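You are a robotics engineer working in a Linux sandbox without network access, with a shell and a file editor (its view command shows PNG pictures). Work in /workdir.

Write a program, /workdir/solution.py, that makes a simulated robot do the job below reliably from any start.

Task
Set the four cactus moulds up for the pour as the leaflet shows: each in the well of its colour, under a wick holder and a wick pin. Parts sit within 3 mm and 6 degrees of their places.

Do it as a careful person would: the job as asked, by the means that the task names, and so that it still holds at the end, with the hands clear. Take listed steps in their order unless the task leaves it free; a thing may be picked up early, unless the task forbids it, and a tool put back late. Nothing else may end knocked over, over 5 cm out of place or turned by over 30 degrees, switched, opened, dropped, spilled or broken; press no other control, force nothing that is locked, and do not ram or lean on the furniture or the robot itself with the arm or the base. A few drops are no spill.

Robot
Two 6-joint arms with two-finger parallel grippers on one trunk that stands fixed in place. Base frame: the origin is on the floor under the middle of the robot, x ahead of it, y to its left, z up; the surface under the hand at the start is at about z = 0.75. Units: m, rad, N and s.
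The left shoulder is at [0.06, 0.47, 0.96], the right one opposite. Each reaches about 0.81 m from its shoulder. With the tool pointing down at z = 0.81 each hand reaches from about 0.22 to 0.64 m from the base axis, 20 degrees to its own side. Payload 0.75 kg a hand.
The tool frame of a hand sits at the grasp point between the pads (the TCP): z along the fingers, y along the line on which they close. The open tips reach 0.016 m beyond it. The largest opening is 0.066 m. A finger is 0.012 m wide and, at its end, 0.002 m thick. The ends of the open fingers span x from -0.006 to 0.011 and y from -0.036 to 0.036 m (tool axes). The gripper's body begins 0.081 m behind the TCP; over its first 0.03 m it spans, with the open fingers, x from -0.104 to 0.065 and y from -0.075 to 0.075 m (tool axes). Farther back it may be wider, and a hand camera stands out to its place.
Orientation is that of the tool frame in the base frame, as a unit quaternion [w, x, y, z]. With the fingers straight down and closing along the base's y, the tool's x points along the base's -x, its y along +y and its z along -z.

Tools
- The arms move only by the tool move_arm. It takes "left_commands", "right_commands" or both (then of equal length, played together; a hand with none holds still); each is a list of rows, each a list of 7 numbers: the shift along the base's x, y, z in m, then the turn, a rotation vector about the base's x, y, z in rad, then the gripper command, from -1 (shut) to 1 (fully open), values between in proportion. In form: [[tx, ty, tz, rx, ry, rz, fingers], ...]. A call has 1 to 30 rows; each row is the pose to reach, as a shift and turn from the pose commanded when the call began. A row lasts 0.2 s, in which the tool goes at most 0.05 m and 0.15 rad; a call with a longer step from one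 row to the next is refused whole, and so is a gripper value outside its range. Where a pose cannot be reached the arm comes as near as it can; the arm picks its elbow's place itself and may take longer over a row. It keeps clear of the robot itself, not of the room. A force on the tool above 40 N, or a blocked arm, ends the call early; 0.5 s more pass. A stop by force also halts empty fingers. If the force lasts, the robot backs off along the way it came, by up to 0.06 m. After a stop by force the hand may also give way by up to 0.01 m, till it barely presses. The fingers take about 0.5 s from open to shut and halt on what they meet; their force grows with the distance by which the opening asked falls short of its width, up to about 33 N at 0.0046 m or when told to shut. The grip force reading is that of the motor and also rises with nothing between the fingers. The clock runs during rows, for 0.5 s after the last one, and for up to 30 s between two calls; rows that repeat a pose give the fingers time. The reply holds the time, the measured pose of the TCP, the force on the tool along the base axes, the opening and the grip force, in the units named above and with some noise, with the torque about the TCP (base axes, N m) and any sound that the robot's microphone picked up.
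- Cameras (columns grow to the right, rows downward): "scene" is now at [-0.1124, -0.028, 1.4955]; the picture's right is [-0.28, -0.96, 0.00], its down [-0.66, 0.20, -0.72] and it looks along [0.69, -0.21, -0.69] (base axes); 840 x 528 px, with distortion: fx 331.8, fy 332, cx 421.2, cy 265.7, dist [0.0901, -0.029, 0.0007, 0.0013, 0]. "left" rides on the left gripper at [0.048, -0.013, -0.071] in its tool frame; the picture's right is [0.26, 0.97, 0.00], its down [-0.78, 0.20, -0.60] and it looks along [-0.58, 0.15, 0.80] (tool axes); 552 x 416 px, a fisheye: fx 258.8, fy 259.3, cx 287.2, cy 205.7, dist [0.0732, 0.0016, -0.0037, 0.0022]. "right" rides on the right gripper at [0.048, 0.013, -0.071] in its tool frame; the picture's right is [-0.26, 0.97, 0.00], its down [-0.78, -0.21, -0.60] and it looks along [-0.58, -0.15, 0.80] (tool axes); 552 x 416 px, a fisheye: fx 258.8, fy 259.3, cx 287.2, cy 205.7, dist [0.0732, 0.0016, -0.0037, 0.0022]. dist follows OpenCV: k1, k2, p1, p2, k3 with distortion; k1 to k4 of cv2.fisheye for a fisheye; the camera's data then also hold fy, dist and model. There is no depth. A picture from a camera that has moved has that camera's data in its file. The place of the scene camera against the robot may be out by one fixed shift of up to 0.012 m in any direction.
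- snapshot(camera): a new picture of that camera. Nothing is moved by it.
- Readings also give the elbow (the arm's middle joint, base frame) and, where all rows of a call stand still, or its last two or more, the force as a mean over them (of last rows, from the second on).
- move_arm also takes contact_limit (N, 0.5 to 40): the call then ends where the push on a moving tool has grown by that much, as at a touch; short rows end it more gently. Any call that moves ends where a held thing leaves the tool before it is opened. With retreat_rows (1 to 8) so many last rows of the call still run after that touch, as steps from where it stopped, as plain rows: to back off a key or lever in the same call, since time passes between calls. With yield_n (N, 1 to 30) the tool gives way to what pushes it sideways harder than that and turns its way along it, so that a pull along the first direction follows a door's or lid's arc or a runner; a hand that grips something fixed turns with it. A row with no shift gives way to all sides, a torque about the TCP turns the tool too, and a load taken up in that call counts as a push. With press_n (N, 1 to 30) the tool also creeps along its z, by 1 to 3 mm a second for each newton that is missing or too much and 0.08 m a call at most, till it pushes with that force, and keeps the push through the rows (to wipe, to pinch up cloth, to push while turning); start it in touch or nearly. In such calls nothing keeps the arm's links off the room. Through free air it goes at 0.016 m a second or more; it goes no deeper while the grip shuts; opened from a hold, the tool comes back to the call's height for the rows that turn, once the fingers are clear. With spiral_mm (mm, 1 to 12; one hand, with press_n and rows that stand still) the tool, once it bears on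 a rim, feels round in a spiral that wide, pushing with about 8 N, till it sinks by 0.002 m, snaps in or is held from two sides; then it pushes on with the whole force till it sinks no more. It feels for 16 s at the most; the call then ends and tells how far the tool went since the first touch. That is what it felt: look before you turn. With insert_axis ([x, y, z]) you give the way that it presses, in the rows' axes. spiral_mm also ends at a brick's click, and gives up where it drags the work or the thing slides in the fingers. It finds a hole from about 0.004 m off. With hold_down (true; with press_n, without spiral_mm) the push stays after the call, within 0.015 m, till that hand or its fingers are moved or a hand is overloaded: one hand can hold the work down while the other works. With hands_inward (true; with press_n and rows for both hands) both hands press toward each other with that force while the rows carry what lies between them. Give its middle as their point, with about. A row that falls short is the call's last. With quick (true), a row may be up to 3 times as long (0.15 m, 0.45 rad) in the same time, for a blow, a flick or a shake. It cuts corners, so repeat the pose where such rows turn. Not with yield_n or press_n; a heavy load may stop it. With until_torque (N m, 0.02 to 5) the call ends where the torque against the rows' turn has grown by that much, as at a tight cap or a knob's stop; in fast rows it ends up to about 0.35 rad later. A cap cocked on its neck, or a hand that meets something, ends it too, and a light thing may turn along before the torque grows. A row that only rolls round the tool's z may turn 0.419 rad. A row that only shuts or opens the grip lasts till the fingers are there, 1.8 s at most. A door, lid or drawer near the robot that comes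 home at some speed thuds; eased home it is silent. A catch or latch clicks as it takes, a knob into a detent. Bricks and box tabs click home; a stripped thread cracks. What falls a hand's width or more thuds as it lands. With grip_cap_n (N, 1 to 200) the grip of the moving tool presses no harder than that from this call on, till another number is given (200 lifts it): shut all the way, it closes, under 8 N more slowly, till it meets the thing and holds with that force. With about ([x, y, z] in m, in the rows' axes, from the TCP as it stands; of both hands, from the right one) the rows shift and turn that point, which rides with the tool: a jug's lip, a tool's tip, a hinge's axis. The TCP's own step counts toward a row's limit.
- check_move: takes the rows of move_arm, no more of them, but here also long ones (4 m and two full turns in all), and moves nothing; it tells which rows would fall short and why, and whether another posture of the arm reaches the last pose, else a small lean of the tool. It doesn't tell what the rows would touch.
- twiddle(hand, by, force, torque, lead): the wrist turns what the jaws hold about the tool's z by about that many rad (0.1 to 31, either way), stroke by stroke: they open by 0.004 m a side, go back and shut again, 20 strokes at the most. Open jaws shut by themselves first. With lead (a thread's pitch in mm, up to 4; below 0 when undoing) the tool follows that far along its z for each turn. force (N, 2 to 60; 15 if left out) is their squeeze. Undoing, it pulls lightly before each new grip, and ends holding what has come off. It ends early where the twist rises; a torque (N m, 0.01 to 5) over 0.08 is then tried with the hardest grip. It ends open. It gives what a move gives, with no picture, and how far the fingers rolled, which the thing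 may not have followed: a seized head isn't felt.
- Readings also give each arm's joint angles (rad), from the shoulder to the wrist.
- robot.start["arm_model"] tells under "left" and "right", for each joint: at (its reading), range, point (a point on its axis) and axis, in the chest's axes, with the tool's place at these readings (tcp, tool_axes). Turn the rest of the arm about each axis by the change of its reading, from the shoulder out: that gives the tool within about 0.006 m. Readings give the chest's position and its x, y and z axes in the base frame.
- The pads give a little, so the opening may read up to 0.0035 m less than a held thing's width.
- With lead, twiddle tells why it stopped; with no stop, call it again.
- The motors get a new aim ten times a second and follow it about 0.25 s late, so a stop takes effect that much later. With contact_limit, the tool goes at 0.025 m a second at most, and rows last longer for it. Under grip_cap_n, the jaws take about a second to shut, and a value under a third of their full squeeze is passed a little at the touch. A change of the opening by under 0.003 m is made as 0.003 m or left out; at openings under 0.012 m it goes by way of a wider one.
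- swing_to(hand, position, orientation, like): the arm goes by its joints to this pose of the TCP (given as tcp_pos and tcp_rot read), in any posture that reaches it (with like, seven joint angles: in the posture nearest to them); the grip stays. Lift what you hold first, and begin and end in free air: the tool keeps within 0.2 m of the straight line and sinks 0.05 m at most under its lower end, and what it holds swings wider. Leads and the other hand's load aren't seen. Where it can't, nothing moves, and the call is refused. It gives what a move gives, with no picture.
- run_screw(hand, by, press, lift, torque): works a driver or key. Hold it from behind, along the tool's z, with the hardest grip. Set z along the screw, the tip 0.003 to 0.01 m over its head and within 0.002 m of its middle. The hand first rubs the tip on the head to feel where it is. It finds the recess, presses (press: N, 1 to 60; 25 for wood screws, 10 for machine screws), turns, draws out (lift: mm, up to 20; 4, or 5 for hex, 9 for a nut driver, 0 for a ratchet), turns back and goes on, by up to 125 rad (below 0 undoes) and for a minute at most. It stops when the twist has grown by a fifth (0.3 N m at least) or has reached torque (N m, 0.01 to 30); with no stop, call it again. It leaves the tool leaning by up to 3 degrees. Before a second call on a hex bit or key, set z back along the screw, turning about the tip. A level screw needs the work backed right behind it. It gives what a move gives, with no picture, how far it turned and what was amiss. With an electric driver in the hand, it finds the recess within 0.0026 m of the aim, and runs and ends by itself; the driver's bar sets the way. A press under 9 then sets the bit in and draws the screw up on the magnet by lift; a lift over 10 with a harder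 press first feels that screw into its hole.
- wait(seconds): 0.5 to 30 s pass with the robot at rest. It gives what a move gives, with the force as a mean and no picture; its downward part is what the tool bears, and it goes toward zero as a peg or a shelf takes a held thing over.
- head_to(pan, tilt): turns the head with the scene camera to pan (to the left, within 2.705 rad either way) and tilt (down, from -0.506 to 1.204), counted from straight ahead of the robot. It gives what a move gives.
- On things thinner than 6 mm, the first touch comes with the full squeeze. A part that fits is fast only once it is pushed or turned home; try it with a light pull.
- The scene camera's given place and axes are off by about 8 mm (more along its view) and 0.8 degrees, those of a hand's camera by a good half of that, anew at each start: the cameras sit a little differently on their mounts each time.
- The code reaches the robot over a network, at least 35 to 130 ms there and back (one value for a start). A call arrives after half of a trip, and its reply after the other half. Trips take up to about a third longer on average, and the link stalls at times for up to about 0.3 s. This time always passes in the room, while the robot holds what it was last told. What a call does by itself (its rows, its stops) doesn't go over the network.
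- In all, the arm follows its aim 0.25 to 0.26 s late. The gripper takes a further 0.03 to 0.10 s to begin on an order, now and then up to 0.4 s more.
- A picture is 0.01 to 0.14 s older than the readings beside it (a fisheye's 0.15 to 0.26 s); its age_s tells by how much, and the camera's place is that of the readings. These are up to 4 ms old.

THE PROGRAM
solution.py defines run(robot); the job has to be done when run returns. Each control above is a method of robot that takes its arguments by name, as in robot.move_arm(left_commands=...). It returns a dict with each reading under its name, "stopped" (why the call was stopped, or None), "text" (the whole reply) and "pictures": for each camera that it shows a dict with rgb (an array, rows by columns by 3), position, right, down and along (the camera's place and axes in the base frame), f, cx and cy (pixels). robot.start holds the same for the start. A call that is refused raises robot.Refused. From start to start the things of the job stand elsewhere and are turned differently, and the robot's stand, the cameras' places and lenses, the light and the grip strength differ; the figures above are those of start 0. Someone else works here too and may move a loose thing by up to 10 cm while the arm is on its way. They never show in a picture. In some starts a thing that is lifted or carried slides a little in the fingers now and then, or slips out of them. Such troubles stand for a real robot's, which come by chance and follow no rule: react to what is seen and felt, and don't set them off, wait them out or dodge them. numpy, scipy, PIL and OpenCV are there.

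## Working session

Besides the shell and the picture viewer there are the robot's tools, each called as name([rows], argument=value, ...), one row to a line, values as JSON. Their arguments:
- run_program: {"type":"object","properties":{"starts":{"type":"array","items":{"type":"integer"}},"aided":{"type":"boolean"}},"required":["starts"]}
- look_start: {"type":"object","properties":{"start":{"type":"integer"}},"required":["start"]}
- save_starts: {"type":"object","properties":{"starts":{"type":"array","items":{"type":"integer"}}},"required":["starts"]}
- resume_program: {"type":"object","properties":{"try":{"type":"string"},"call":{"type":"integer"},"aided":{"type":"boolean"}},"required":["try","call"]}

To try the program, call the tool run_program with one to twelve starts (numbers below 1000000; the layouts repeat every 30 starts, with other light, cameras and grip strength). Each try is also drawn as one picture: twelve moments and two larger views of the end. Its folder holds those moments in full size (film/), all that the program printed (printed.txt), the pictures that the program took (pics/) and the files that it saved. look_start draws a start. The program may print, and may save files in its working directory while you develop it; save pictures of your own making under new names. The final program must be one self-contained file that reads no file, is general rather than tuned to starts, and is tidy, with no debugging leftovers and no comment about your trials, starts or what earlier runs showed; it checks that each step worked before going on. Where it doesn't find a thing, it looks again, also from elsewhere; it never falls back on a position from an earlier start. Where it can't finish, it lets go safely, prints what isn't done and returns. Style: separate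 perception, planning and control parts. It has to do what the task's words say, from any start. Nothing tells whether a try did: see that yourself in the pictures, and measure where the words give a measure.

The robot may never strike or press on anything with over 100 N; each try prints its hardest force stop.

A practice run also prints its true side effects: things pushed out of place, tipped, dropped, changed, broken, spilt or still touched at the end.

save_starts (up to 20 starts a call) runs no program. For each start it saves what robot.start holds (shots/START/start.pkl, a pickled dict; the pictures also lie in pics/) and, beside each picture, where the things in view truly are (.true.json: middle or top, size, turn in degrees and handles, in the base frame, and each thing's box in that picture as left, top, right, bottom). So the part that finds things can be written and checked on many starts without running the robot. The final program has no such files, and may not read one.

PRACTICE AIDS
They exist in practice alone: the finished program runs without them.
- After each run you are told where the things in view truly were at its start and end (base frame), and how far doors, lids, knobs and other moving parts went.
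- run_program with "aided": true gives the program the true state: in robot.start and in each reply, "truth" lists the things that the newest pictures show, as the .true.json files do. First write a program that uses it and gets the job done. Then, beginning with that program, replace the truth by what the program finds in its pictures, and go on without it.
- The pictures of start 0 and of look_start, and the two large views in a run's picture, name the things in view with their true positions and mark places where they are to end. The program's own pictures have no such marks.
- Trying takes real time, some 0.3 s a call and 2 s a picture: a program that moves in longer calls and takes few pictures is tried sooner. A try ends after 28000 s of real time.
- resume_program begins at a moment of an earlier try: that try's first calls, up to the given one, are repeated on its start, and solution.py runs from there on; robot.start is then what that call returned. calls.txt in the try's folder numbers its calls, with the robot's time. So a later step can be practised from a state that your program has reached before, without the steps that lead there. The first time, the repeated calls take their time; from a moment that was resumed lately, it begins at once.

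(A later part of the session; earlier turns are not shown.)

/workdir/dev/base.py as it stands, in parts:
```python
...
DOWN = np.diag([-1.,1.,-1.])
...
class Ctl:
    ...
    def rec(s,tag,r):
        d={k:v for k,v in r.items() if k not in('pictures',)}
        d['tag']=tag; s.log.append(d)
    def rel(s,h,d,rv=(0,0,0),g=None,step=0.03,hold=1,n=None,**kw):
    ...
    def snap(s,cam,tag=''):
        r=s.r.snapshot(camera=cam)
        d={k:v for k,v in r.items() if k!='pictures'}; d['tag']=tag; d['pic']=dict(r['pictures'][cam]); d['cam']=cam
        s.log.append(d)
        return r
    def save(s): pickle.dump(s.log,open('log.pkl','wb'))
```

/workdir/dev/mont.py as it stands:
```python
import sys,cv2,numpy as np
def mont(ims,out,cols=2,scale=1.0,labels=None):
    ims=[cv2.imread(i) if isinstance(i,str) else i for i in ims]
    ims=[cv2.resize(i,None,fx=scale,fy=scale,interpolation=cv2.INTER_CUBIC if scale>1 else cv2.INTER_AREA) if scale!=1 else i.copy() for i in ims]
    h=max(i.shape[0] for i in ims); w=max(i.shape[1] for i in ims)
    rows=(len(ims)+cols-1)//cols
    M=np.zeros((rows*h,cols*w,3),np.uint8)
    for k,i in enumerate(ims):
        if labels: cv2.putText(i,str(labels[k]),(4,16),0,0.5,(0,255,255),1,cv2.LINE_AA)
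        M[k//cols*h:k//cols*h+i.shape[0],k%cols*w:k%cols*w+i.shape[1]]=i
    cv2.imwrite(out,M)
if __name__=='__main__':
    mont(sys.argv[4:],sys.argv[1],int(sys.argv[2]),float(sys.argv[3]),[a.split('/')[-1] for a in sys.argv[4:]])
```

View /workdir/v/a.png

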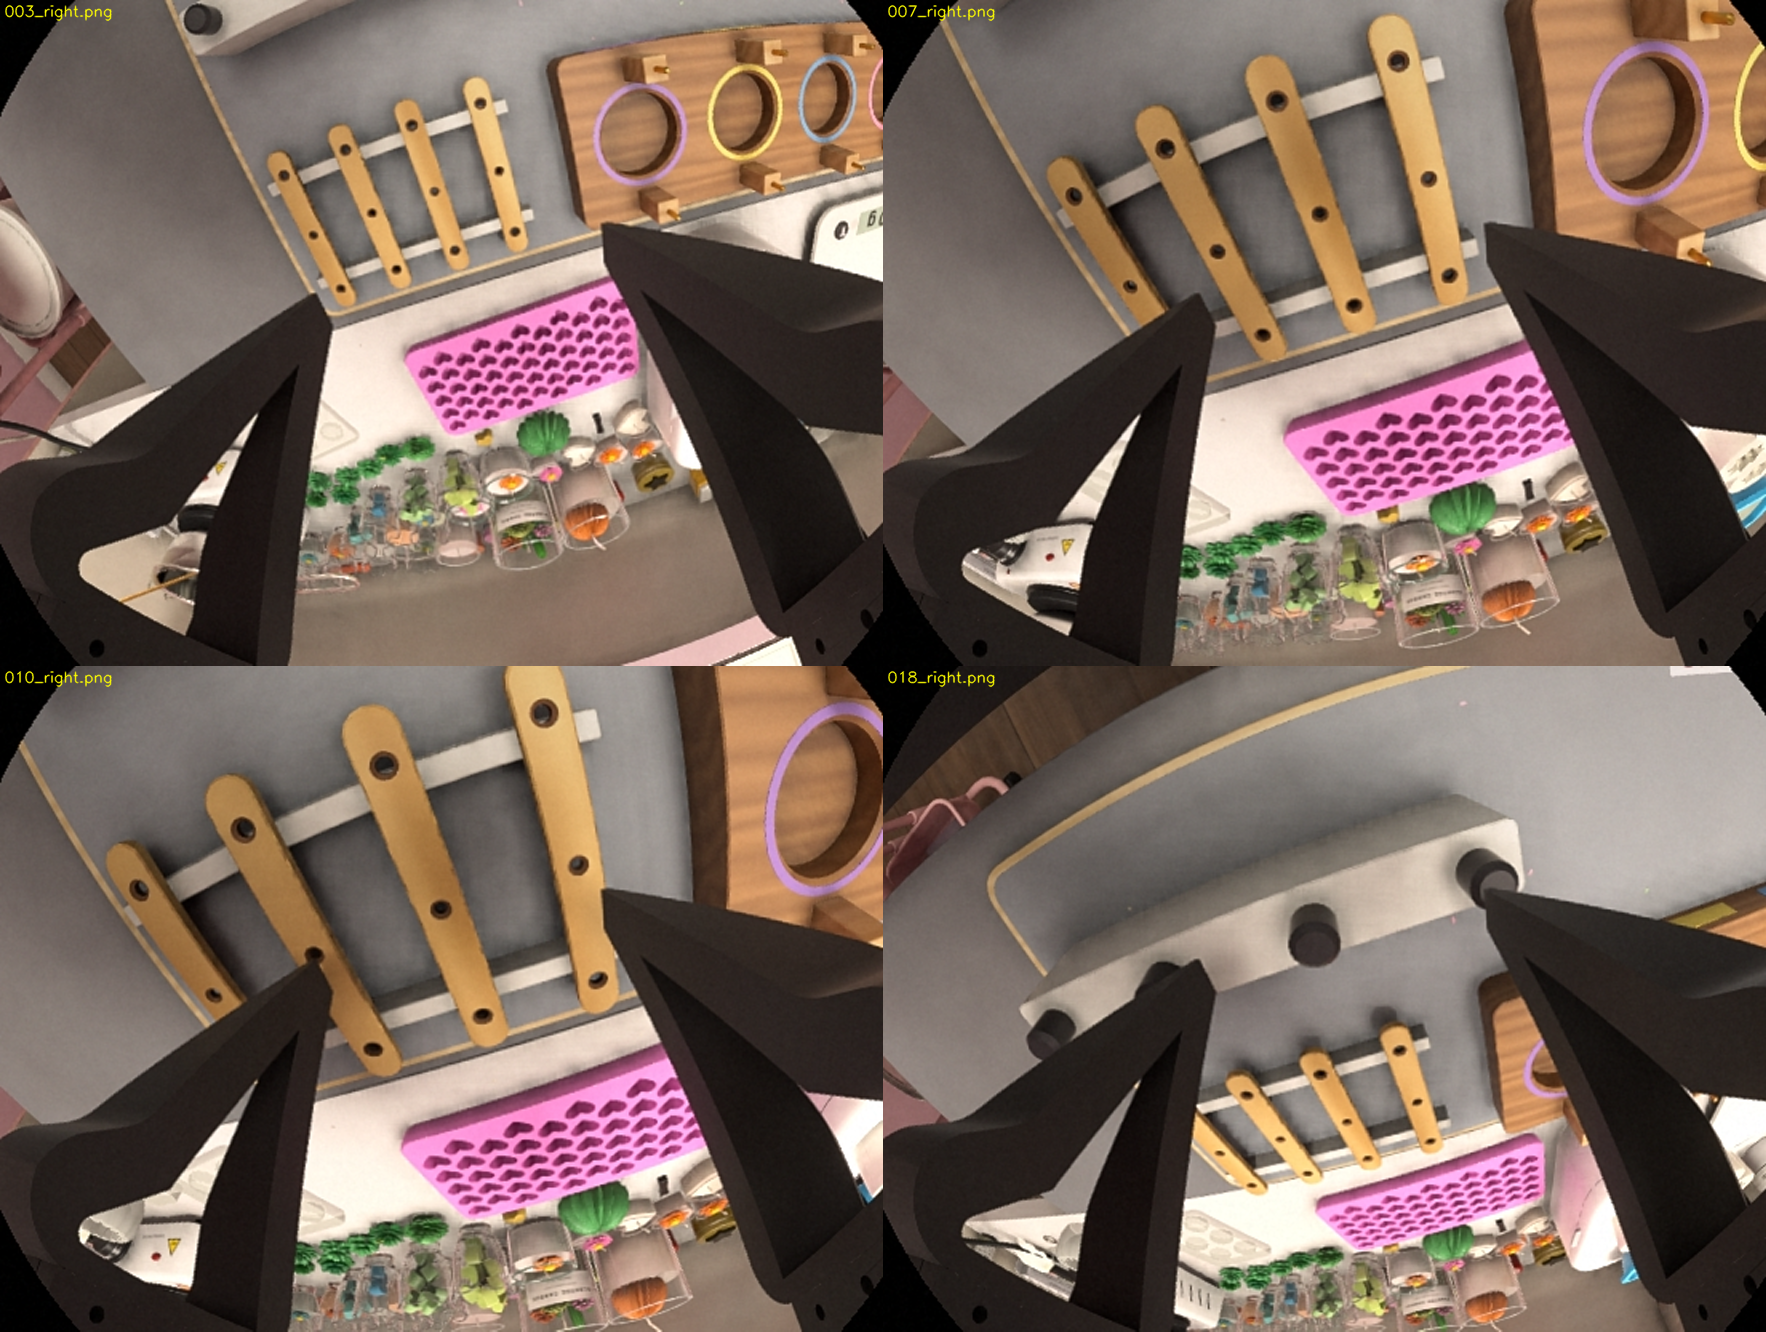

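View /workdir/v/b.png

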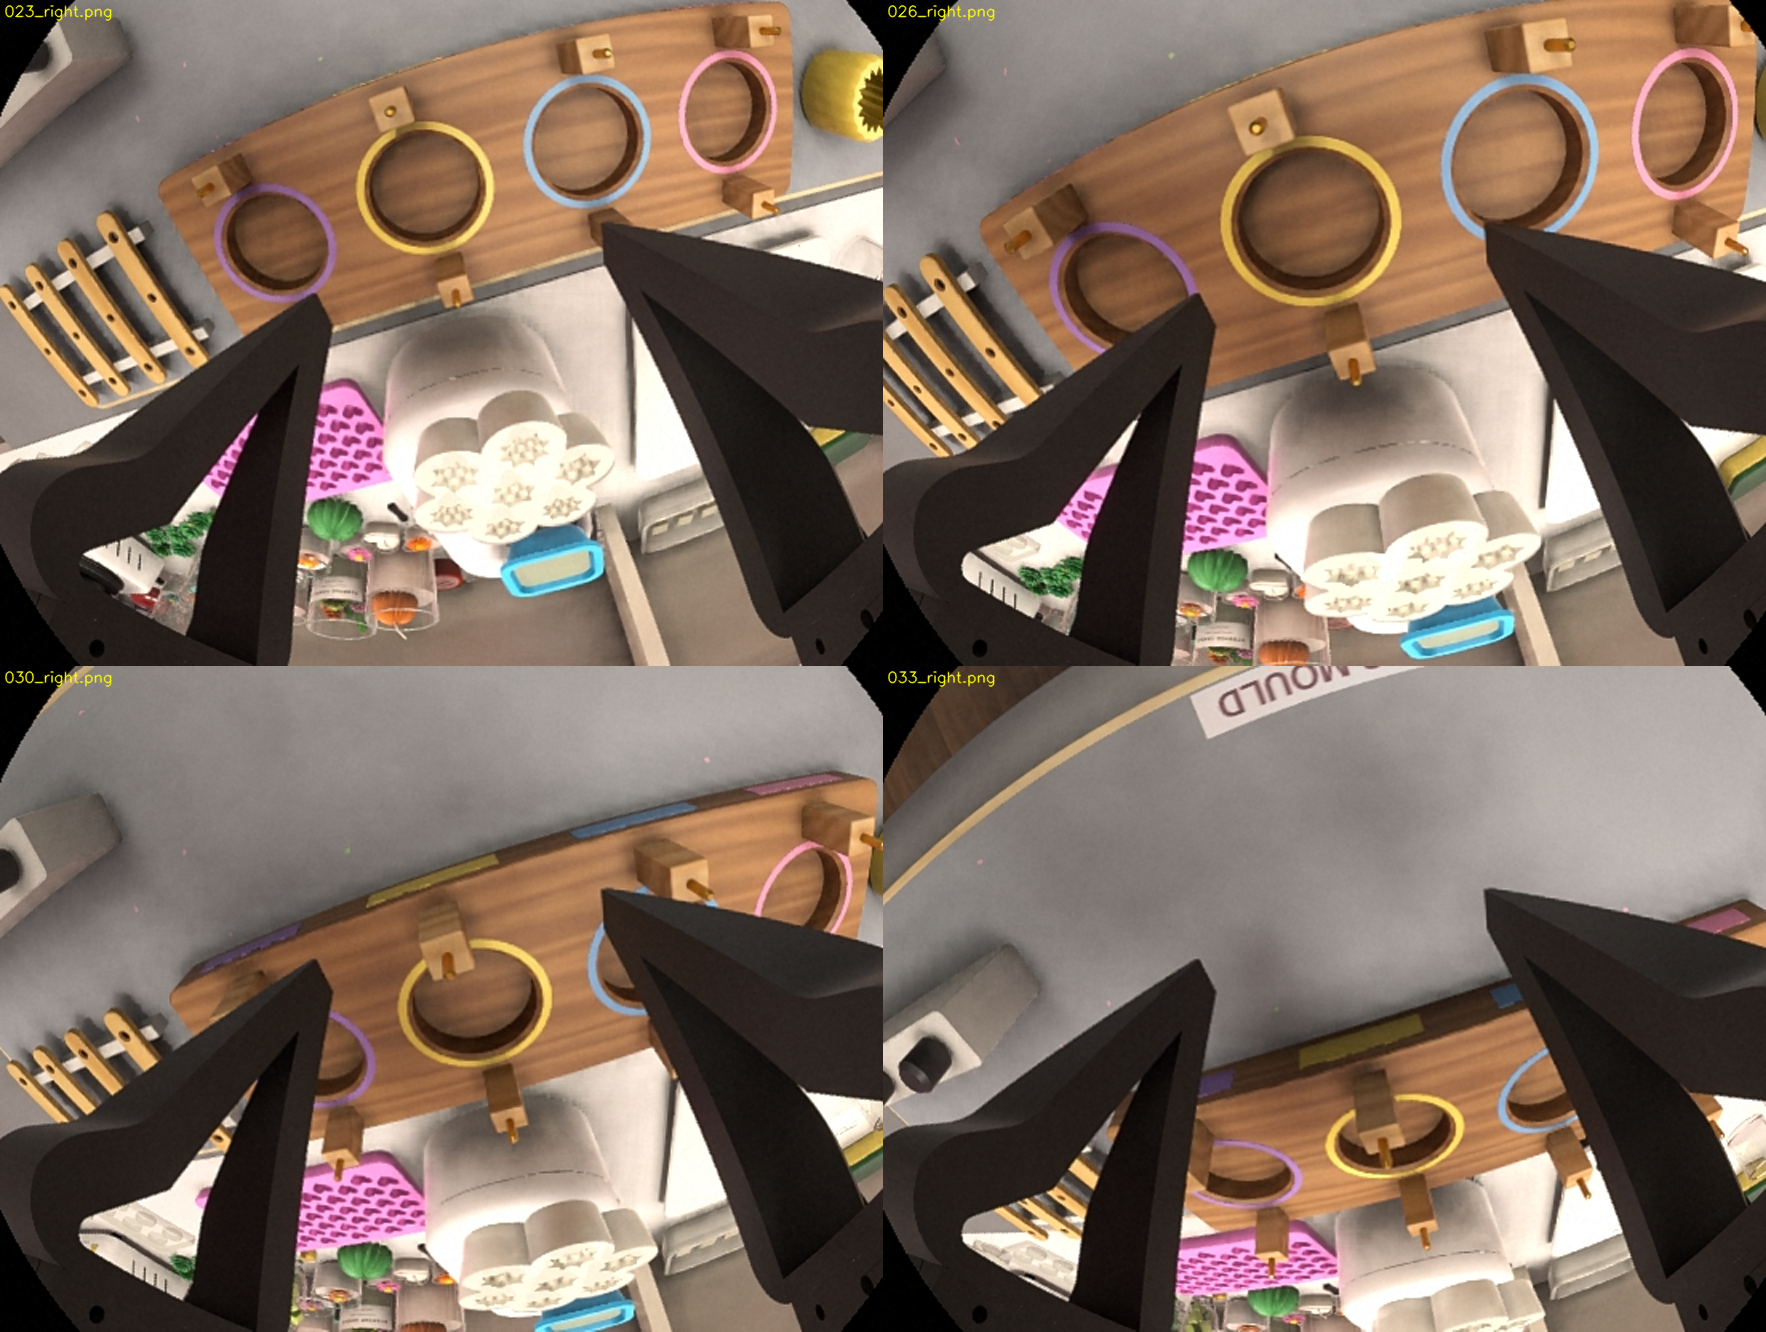

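```bash
cd /workdir; python3 -c "
import cv2,sys
sys.path.insert(0,'dev')
from mont import mont
P='runs/004_start0/pics/'
def c(f,x,y,r=45): return cv2.resize(cv2.imread(P+f)[max(0,y-r):y+r,x-r:x+r],None,fx=5,fy=5,interpolation=cv2.INTER_CUBIC)
mont([c('010_right.png',240,62),c('010_right.png',280,175),c('026_right.png',235,78),c('026_right.png',410,45),c('033_right.png',310,285),c('018_right.png',270,168),c('033_right.png',45,245),c('026_right.png',290,210)],'v/a.png',4)
"; ls runs/004_start0/film; python3 dev/mont.py v/b.png 2 1.4 runs/004_start0/pics/0{39,43,48}_left.png
```

```text
00_0s.png
01_6s.png
02_12s.png
03_12s.png
04_19s.png
05_25s.png
06_31s.png
07_36s.png
08_41s.png
09_41s.png
10_43s.png
11_43s.png
```

View /workdir/v/a.png

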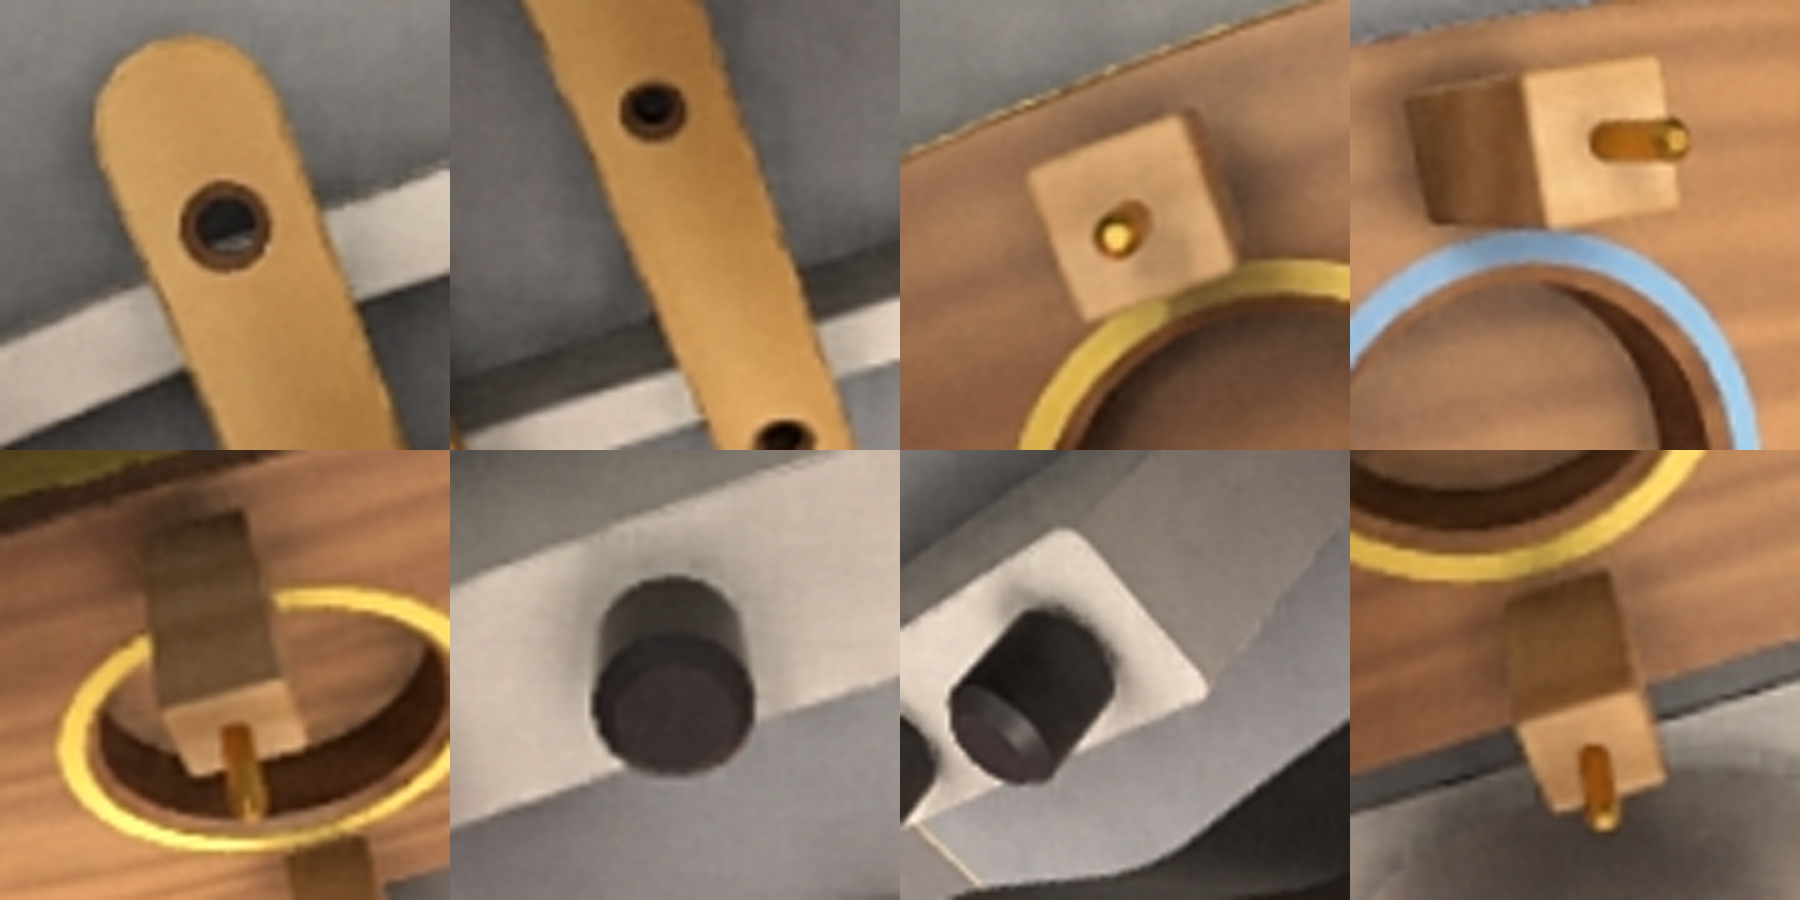

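View /workdir/v/b.png

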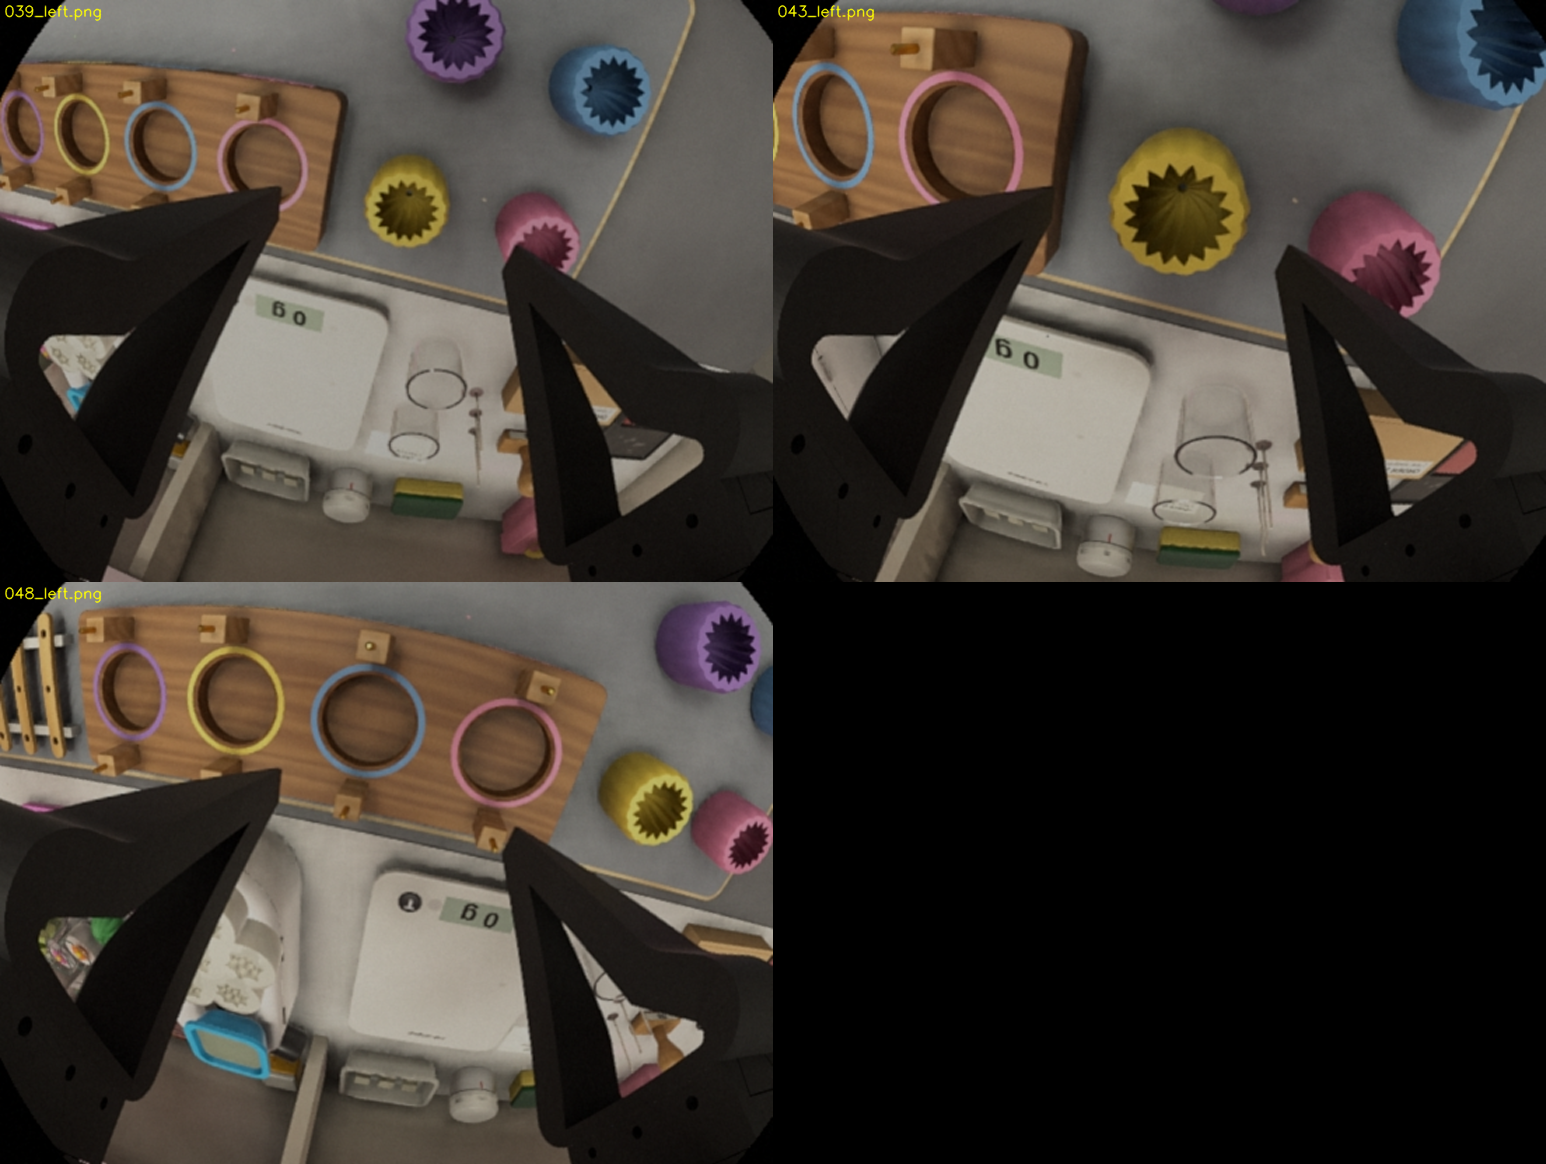

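View /workdir/runs/004_start0/film.png

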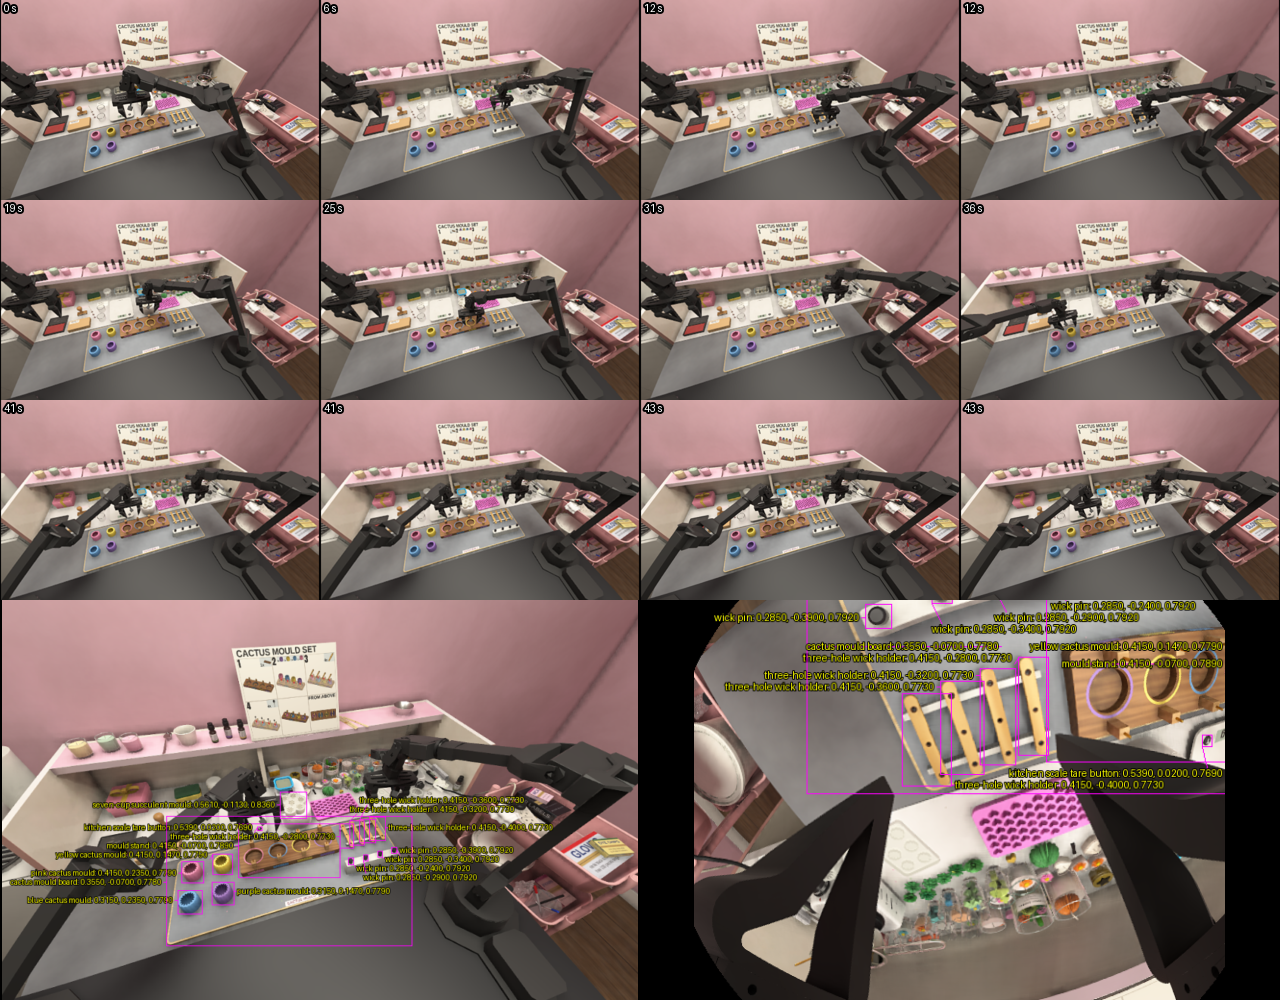

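```bash
cd /workdir; cat dev/base.py > solution.py; cat >> solution.py <<'EOF'
def run(robot):
    c=Ctl(robot)
    T={}
    for t in robot.start['truth']: T.setdefault(t['name'],[]).append(np.array(t['centre']))
    S=T['mould stand'][0]
    c.log.append({'tag':'start','arm_model':robot.start['arm_model']})
    h='right'
    P=np.array([S[0],S[1]-0.06,0.89]); R=DOWN.copy()
    c.last=robot.swing_to(hand=h,position=list(P),orientation=[0,0,1,0]); c.rec('swing',c.last)
    c.log[-1].update(P=P.copy(),R=R.copy())
    def mv(d,rv=(0,0,0),tag='',snap=True,**kw):
        nonlocal P,R
        c.rel(h,d,rv,**kw); P=P+np.array(d); R=Rot.from_rotvec(rv).as_matrix()@R
        c.log[-1].update(P=P.copy(),R=R.copy(),tag=tag)
        if snap:
            c.last=robot.wait(seconds=0.5); c.rec(tag+' wait',c.last); c.log[-1].update(P=P.copy(),R=R.copy())
            c.snap(h,tag); c.log[-1].update(P=P.copy(),R=R.copy())
    mv([0,0,0],tag='still')
    for ax in range(3):
        e=np.eye(3)[ax]
        for d in (0.03,-0.03,-0.03,0.03):
            mv(e*d,tag=f'big{ax}')
    c.last=robot.wait(seconds=5); c.rec('wait5',c.last); c.log[-1].update(P=P.copy(),R=R.copy())
    for ax in range(3):
        e=np.eye(3)[ax]
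        for d in [0.002]*6+[-0.002]*12+[0.002]*6:
            mv(e*d,tag=f'small{ax}',snap=(ax!=1))
    for ax in range(3):
        e=np.eye(3)[ax]
        for d in (0.1,-0.1,-0.1,0.1):
            mv([0,0,0],e*d,tag=f'rot{ax}')
    for ax in range(3):
        e=np.eye(3)[ax]
        for sg in (1,-1):
            mv(e*0.02*sg,tag='away',snap=False)
            rows=[[*(-e*0.02*sg+np.array([0,0,a])+np.array([a,0,0])*0+np.array([0,0,0])),0,0,0,1] for a in (0.012,-0.010,0.008,-0.007,0.006,-0.005,0.004,-0.003,0.002,-0.001,0,0)]
            c.last=robot.move_arm(right_commands=[[float(x) for x in r] for r in rows]); P=P-e*0.02*sg
            c.rec('dither',c.last); c.log[-1].update(P=P.copy(),R=R.copy())
    c.save()
EOF
```

```text
(no output)
```

run_program(starts=[0], aided=true)

```text
start 0: the program ran to its end; ended at 210 s after 257 calls; force stops 0; side effects: none; picture: runs/005_start0/film.png
truly, at the start (base frame, m): pink cactus mould middle [0.415, 0.235, 0.779], turned -90.0 degrees; three-hole wick holder middle [0.415, -0.28, 0.773], turned -90.0 degrees; wick pin middle [0.285, -0.24, 0.792], turned -90.0 degrees; blue cactus mould middle [0.315, 0.235, 0.779], turned -90.0 degrees; three-hole wick holder middle [0.415, -0.32, 0.773], turned -90.0 degrees; wick pin middle [0.285, -0.29, 0.792], turned -90.0 degrees; yellow cactus mould middle [0.415, 0.147, 0.779], turned -90.0 degrees; three-hole wick holder middle [0.415, -0.36, 0.773], turned -90.0 degrees; wick pin middle [0.285, -0.34, 0.792], turned -90.0 degrees; purple cactus mould middle [0.315, 0.147, 0.779], turned -90.0 degrees; three-hole wick holder middle [0.415, -0.4, 0.773], turned -90.0 degrees; wick pin middle [0.285, -0.39, 0.792], turned -90.0 degrees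; cactus mould board middle [0.355, -0.07, 0.778], turned -90.0 degrees; mould stand middle [0.415, -0.07, 0.789], turned -90.0 degrees; seven-cup succulent mould middle [0.561, -0.113, 0.836], turned -80.0 degrees; kitchen scale tare button middle [0.539, 0.02, 0.769], slid to -0.0 (shut 0.0, open 0.002)
truly, at the end (base frame, m): pink cactus mould middle [0.415, 0.235, 0.779], turned -90.0 degrees; three-hole wick holder middle [0.415, -0.28, 0.773], turned -90.0 degrees; wick pin middle [0.285, -0.24, 0.792], turned -90.0 degrees; blue cactus mould middle [0.315, 0.235, 0.779], turned -90.0 degrees; three-hole wick holder middle [0.415, -0.32, 0.773], turned -90.0 degrees; wick pin middle [0.285, -0.29, 0.792], turned -90.0 degrees; yellow cactus mould middle [0.415, 0.147, 0.779], turned -90.0 degrees; three-hole wick holder middle [0.415, -0.36, 0.773], turned -90.0 degrees; wick pin middle [0.285, -0.34, 0.792], turned -90.0 degrees; purple cactus mould middle [0.315, 0.147, 0.779], turned -90.0 degrees; three-hole wick holder middle [0.415, -0.4, 0.773], turned -90.0 degrees; wick pin middle [0.285, -0.39, 0.792], turned -90.0 degrees; mould stand middle [0.415, -0.07, 0.789], turned -90.0 degrees; cactus mould board middle [0.355, -0.07, 0.778], turned -90.0 degrees; seven-cup succulent mould middle [0.561, -0.113, 0.836], turned -80.0 degrees; tool case lid middle [0.623, -0.125, 0.815], turned to -0.0 degrees (shut 0.0, open 100.0)
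truly, parts that move: kitchen scale tare button slides from 0 (shut) to 2 (open) mm: -0 at the start, -0 to -0 on the way, -0 at the end; tool case lid turns from 0 (shut) to 100 (open) degrees: -0 at the start, -0 to -0 on the way, -0 at the end
```

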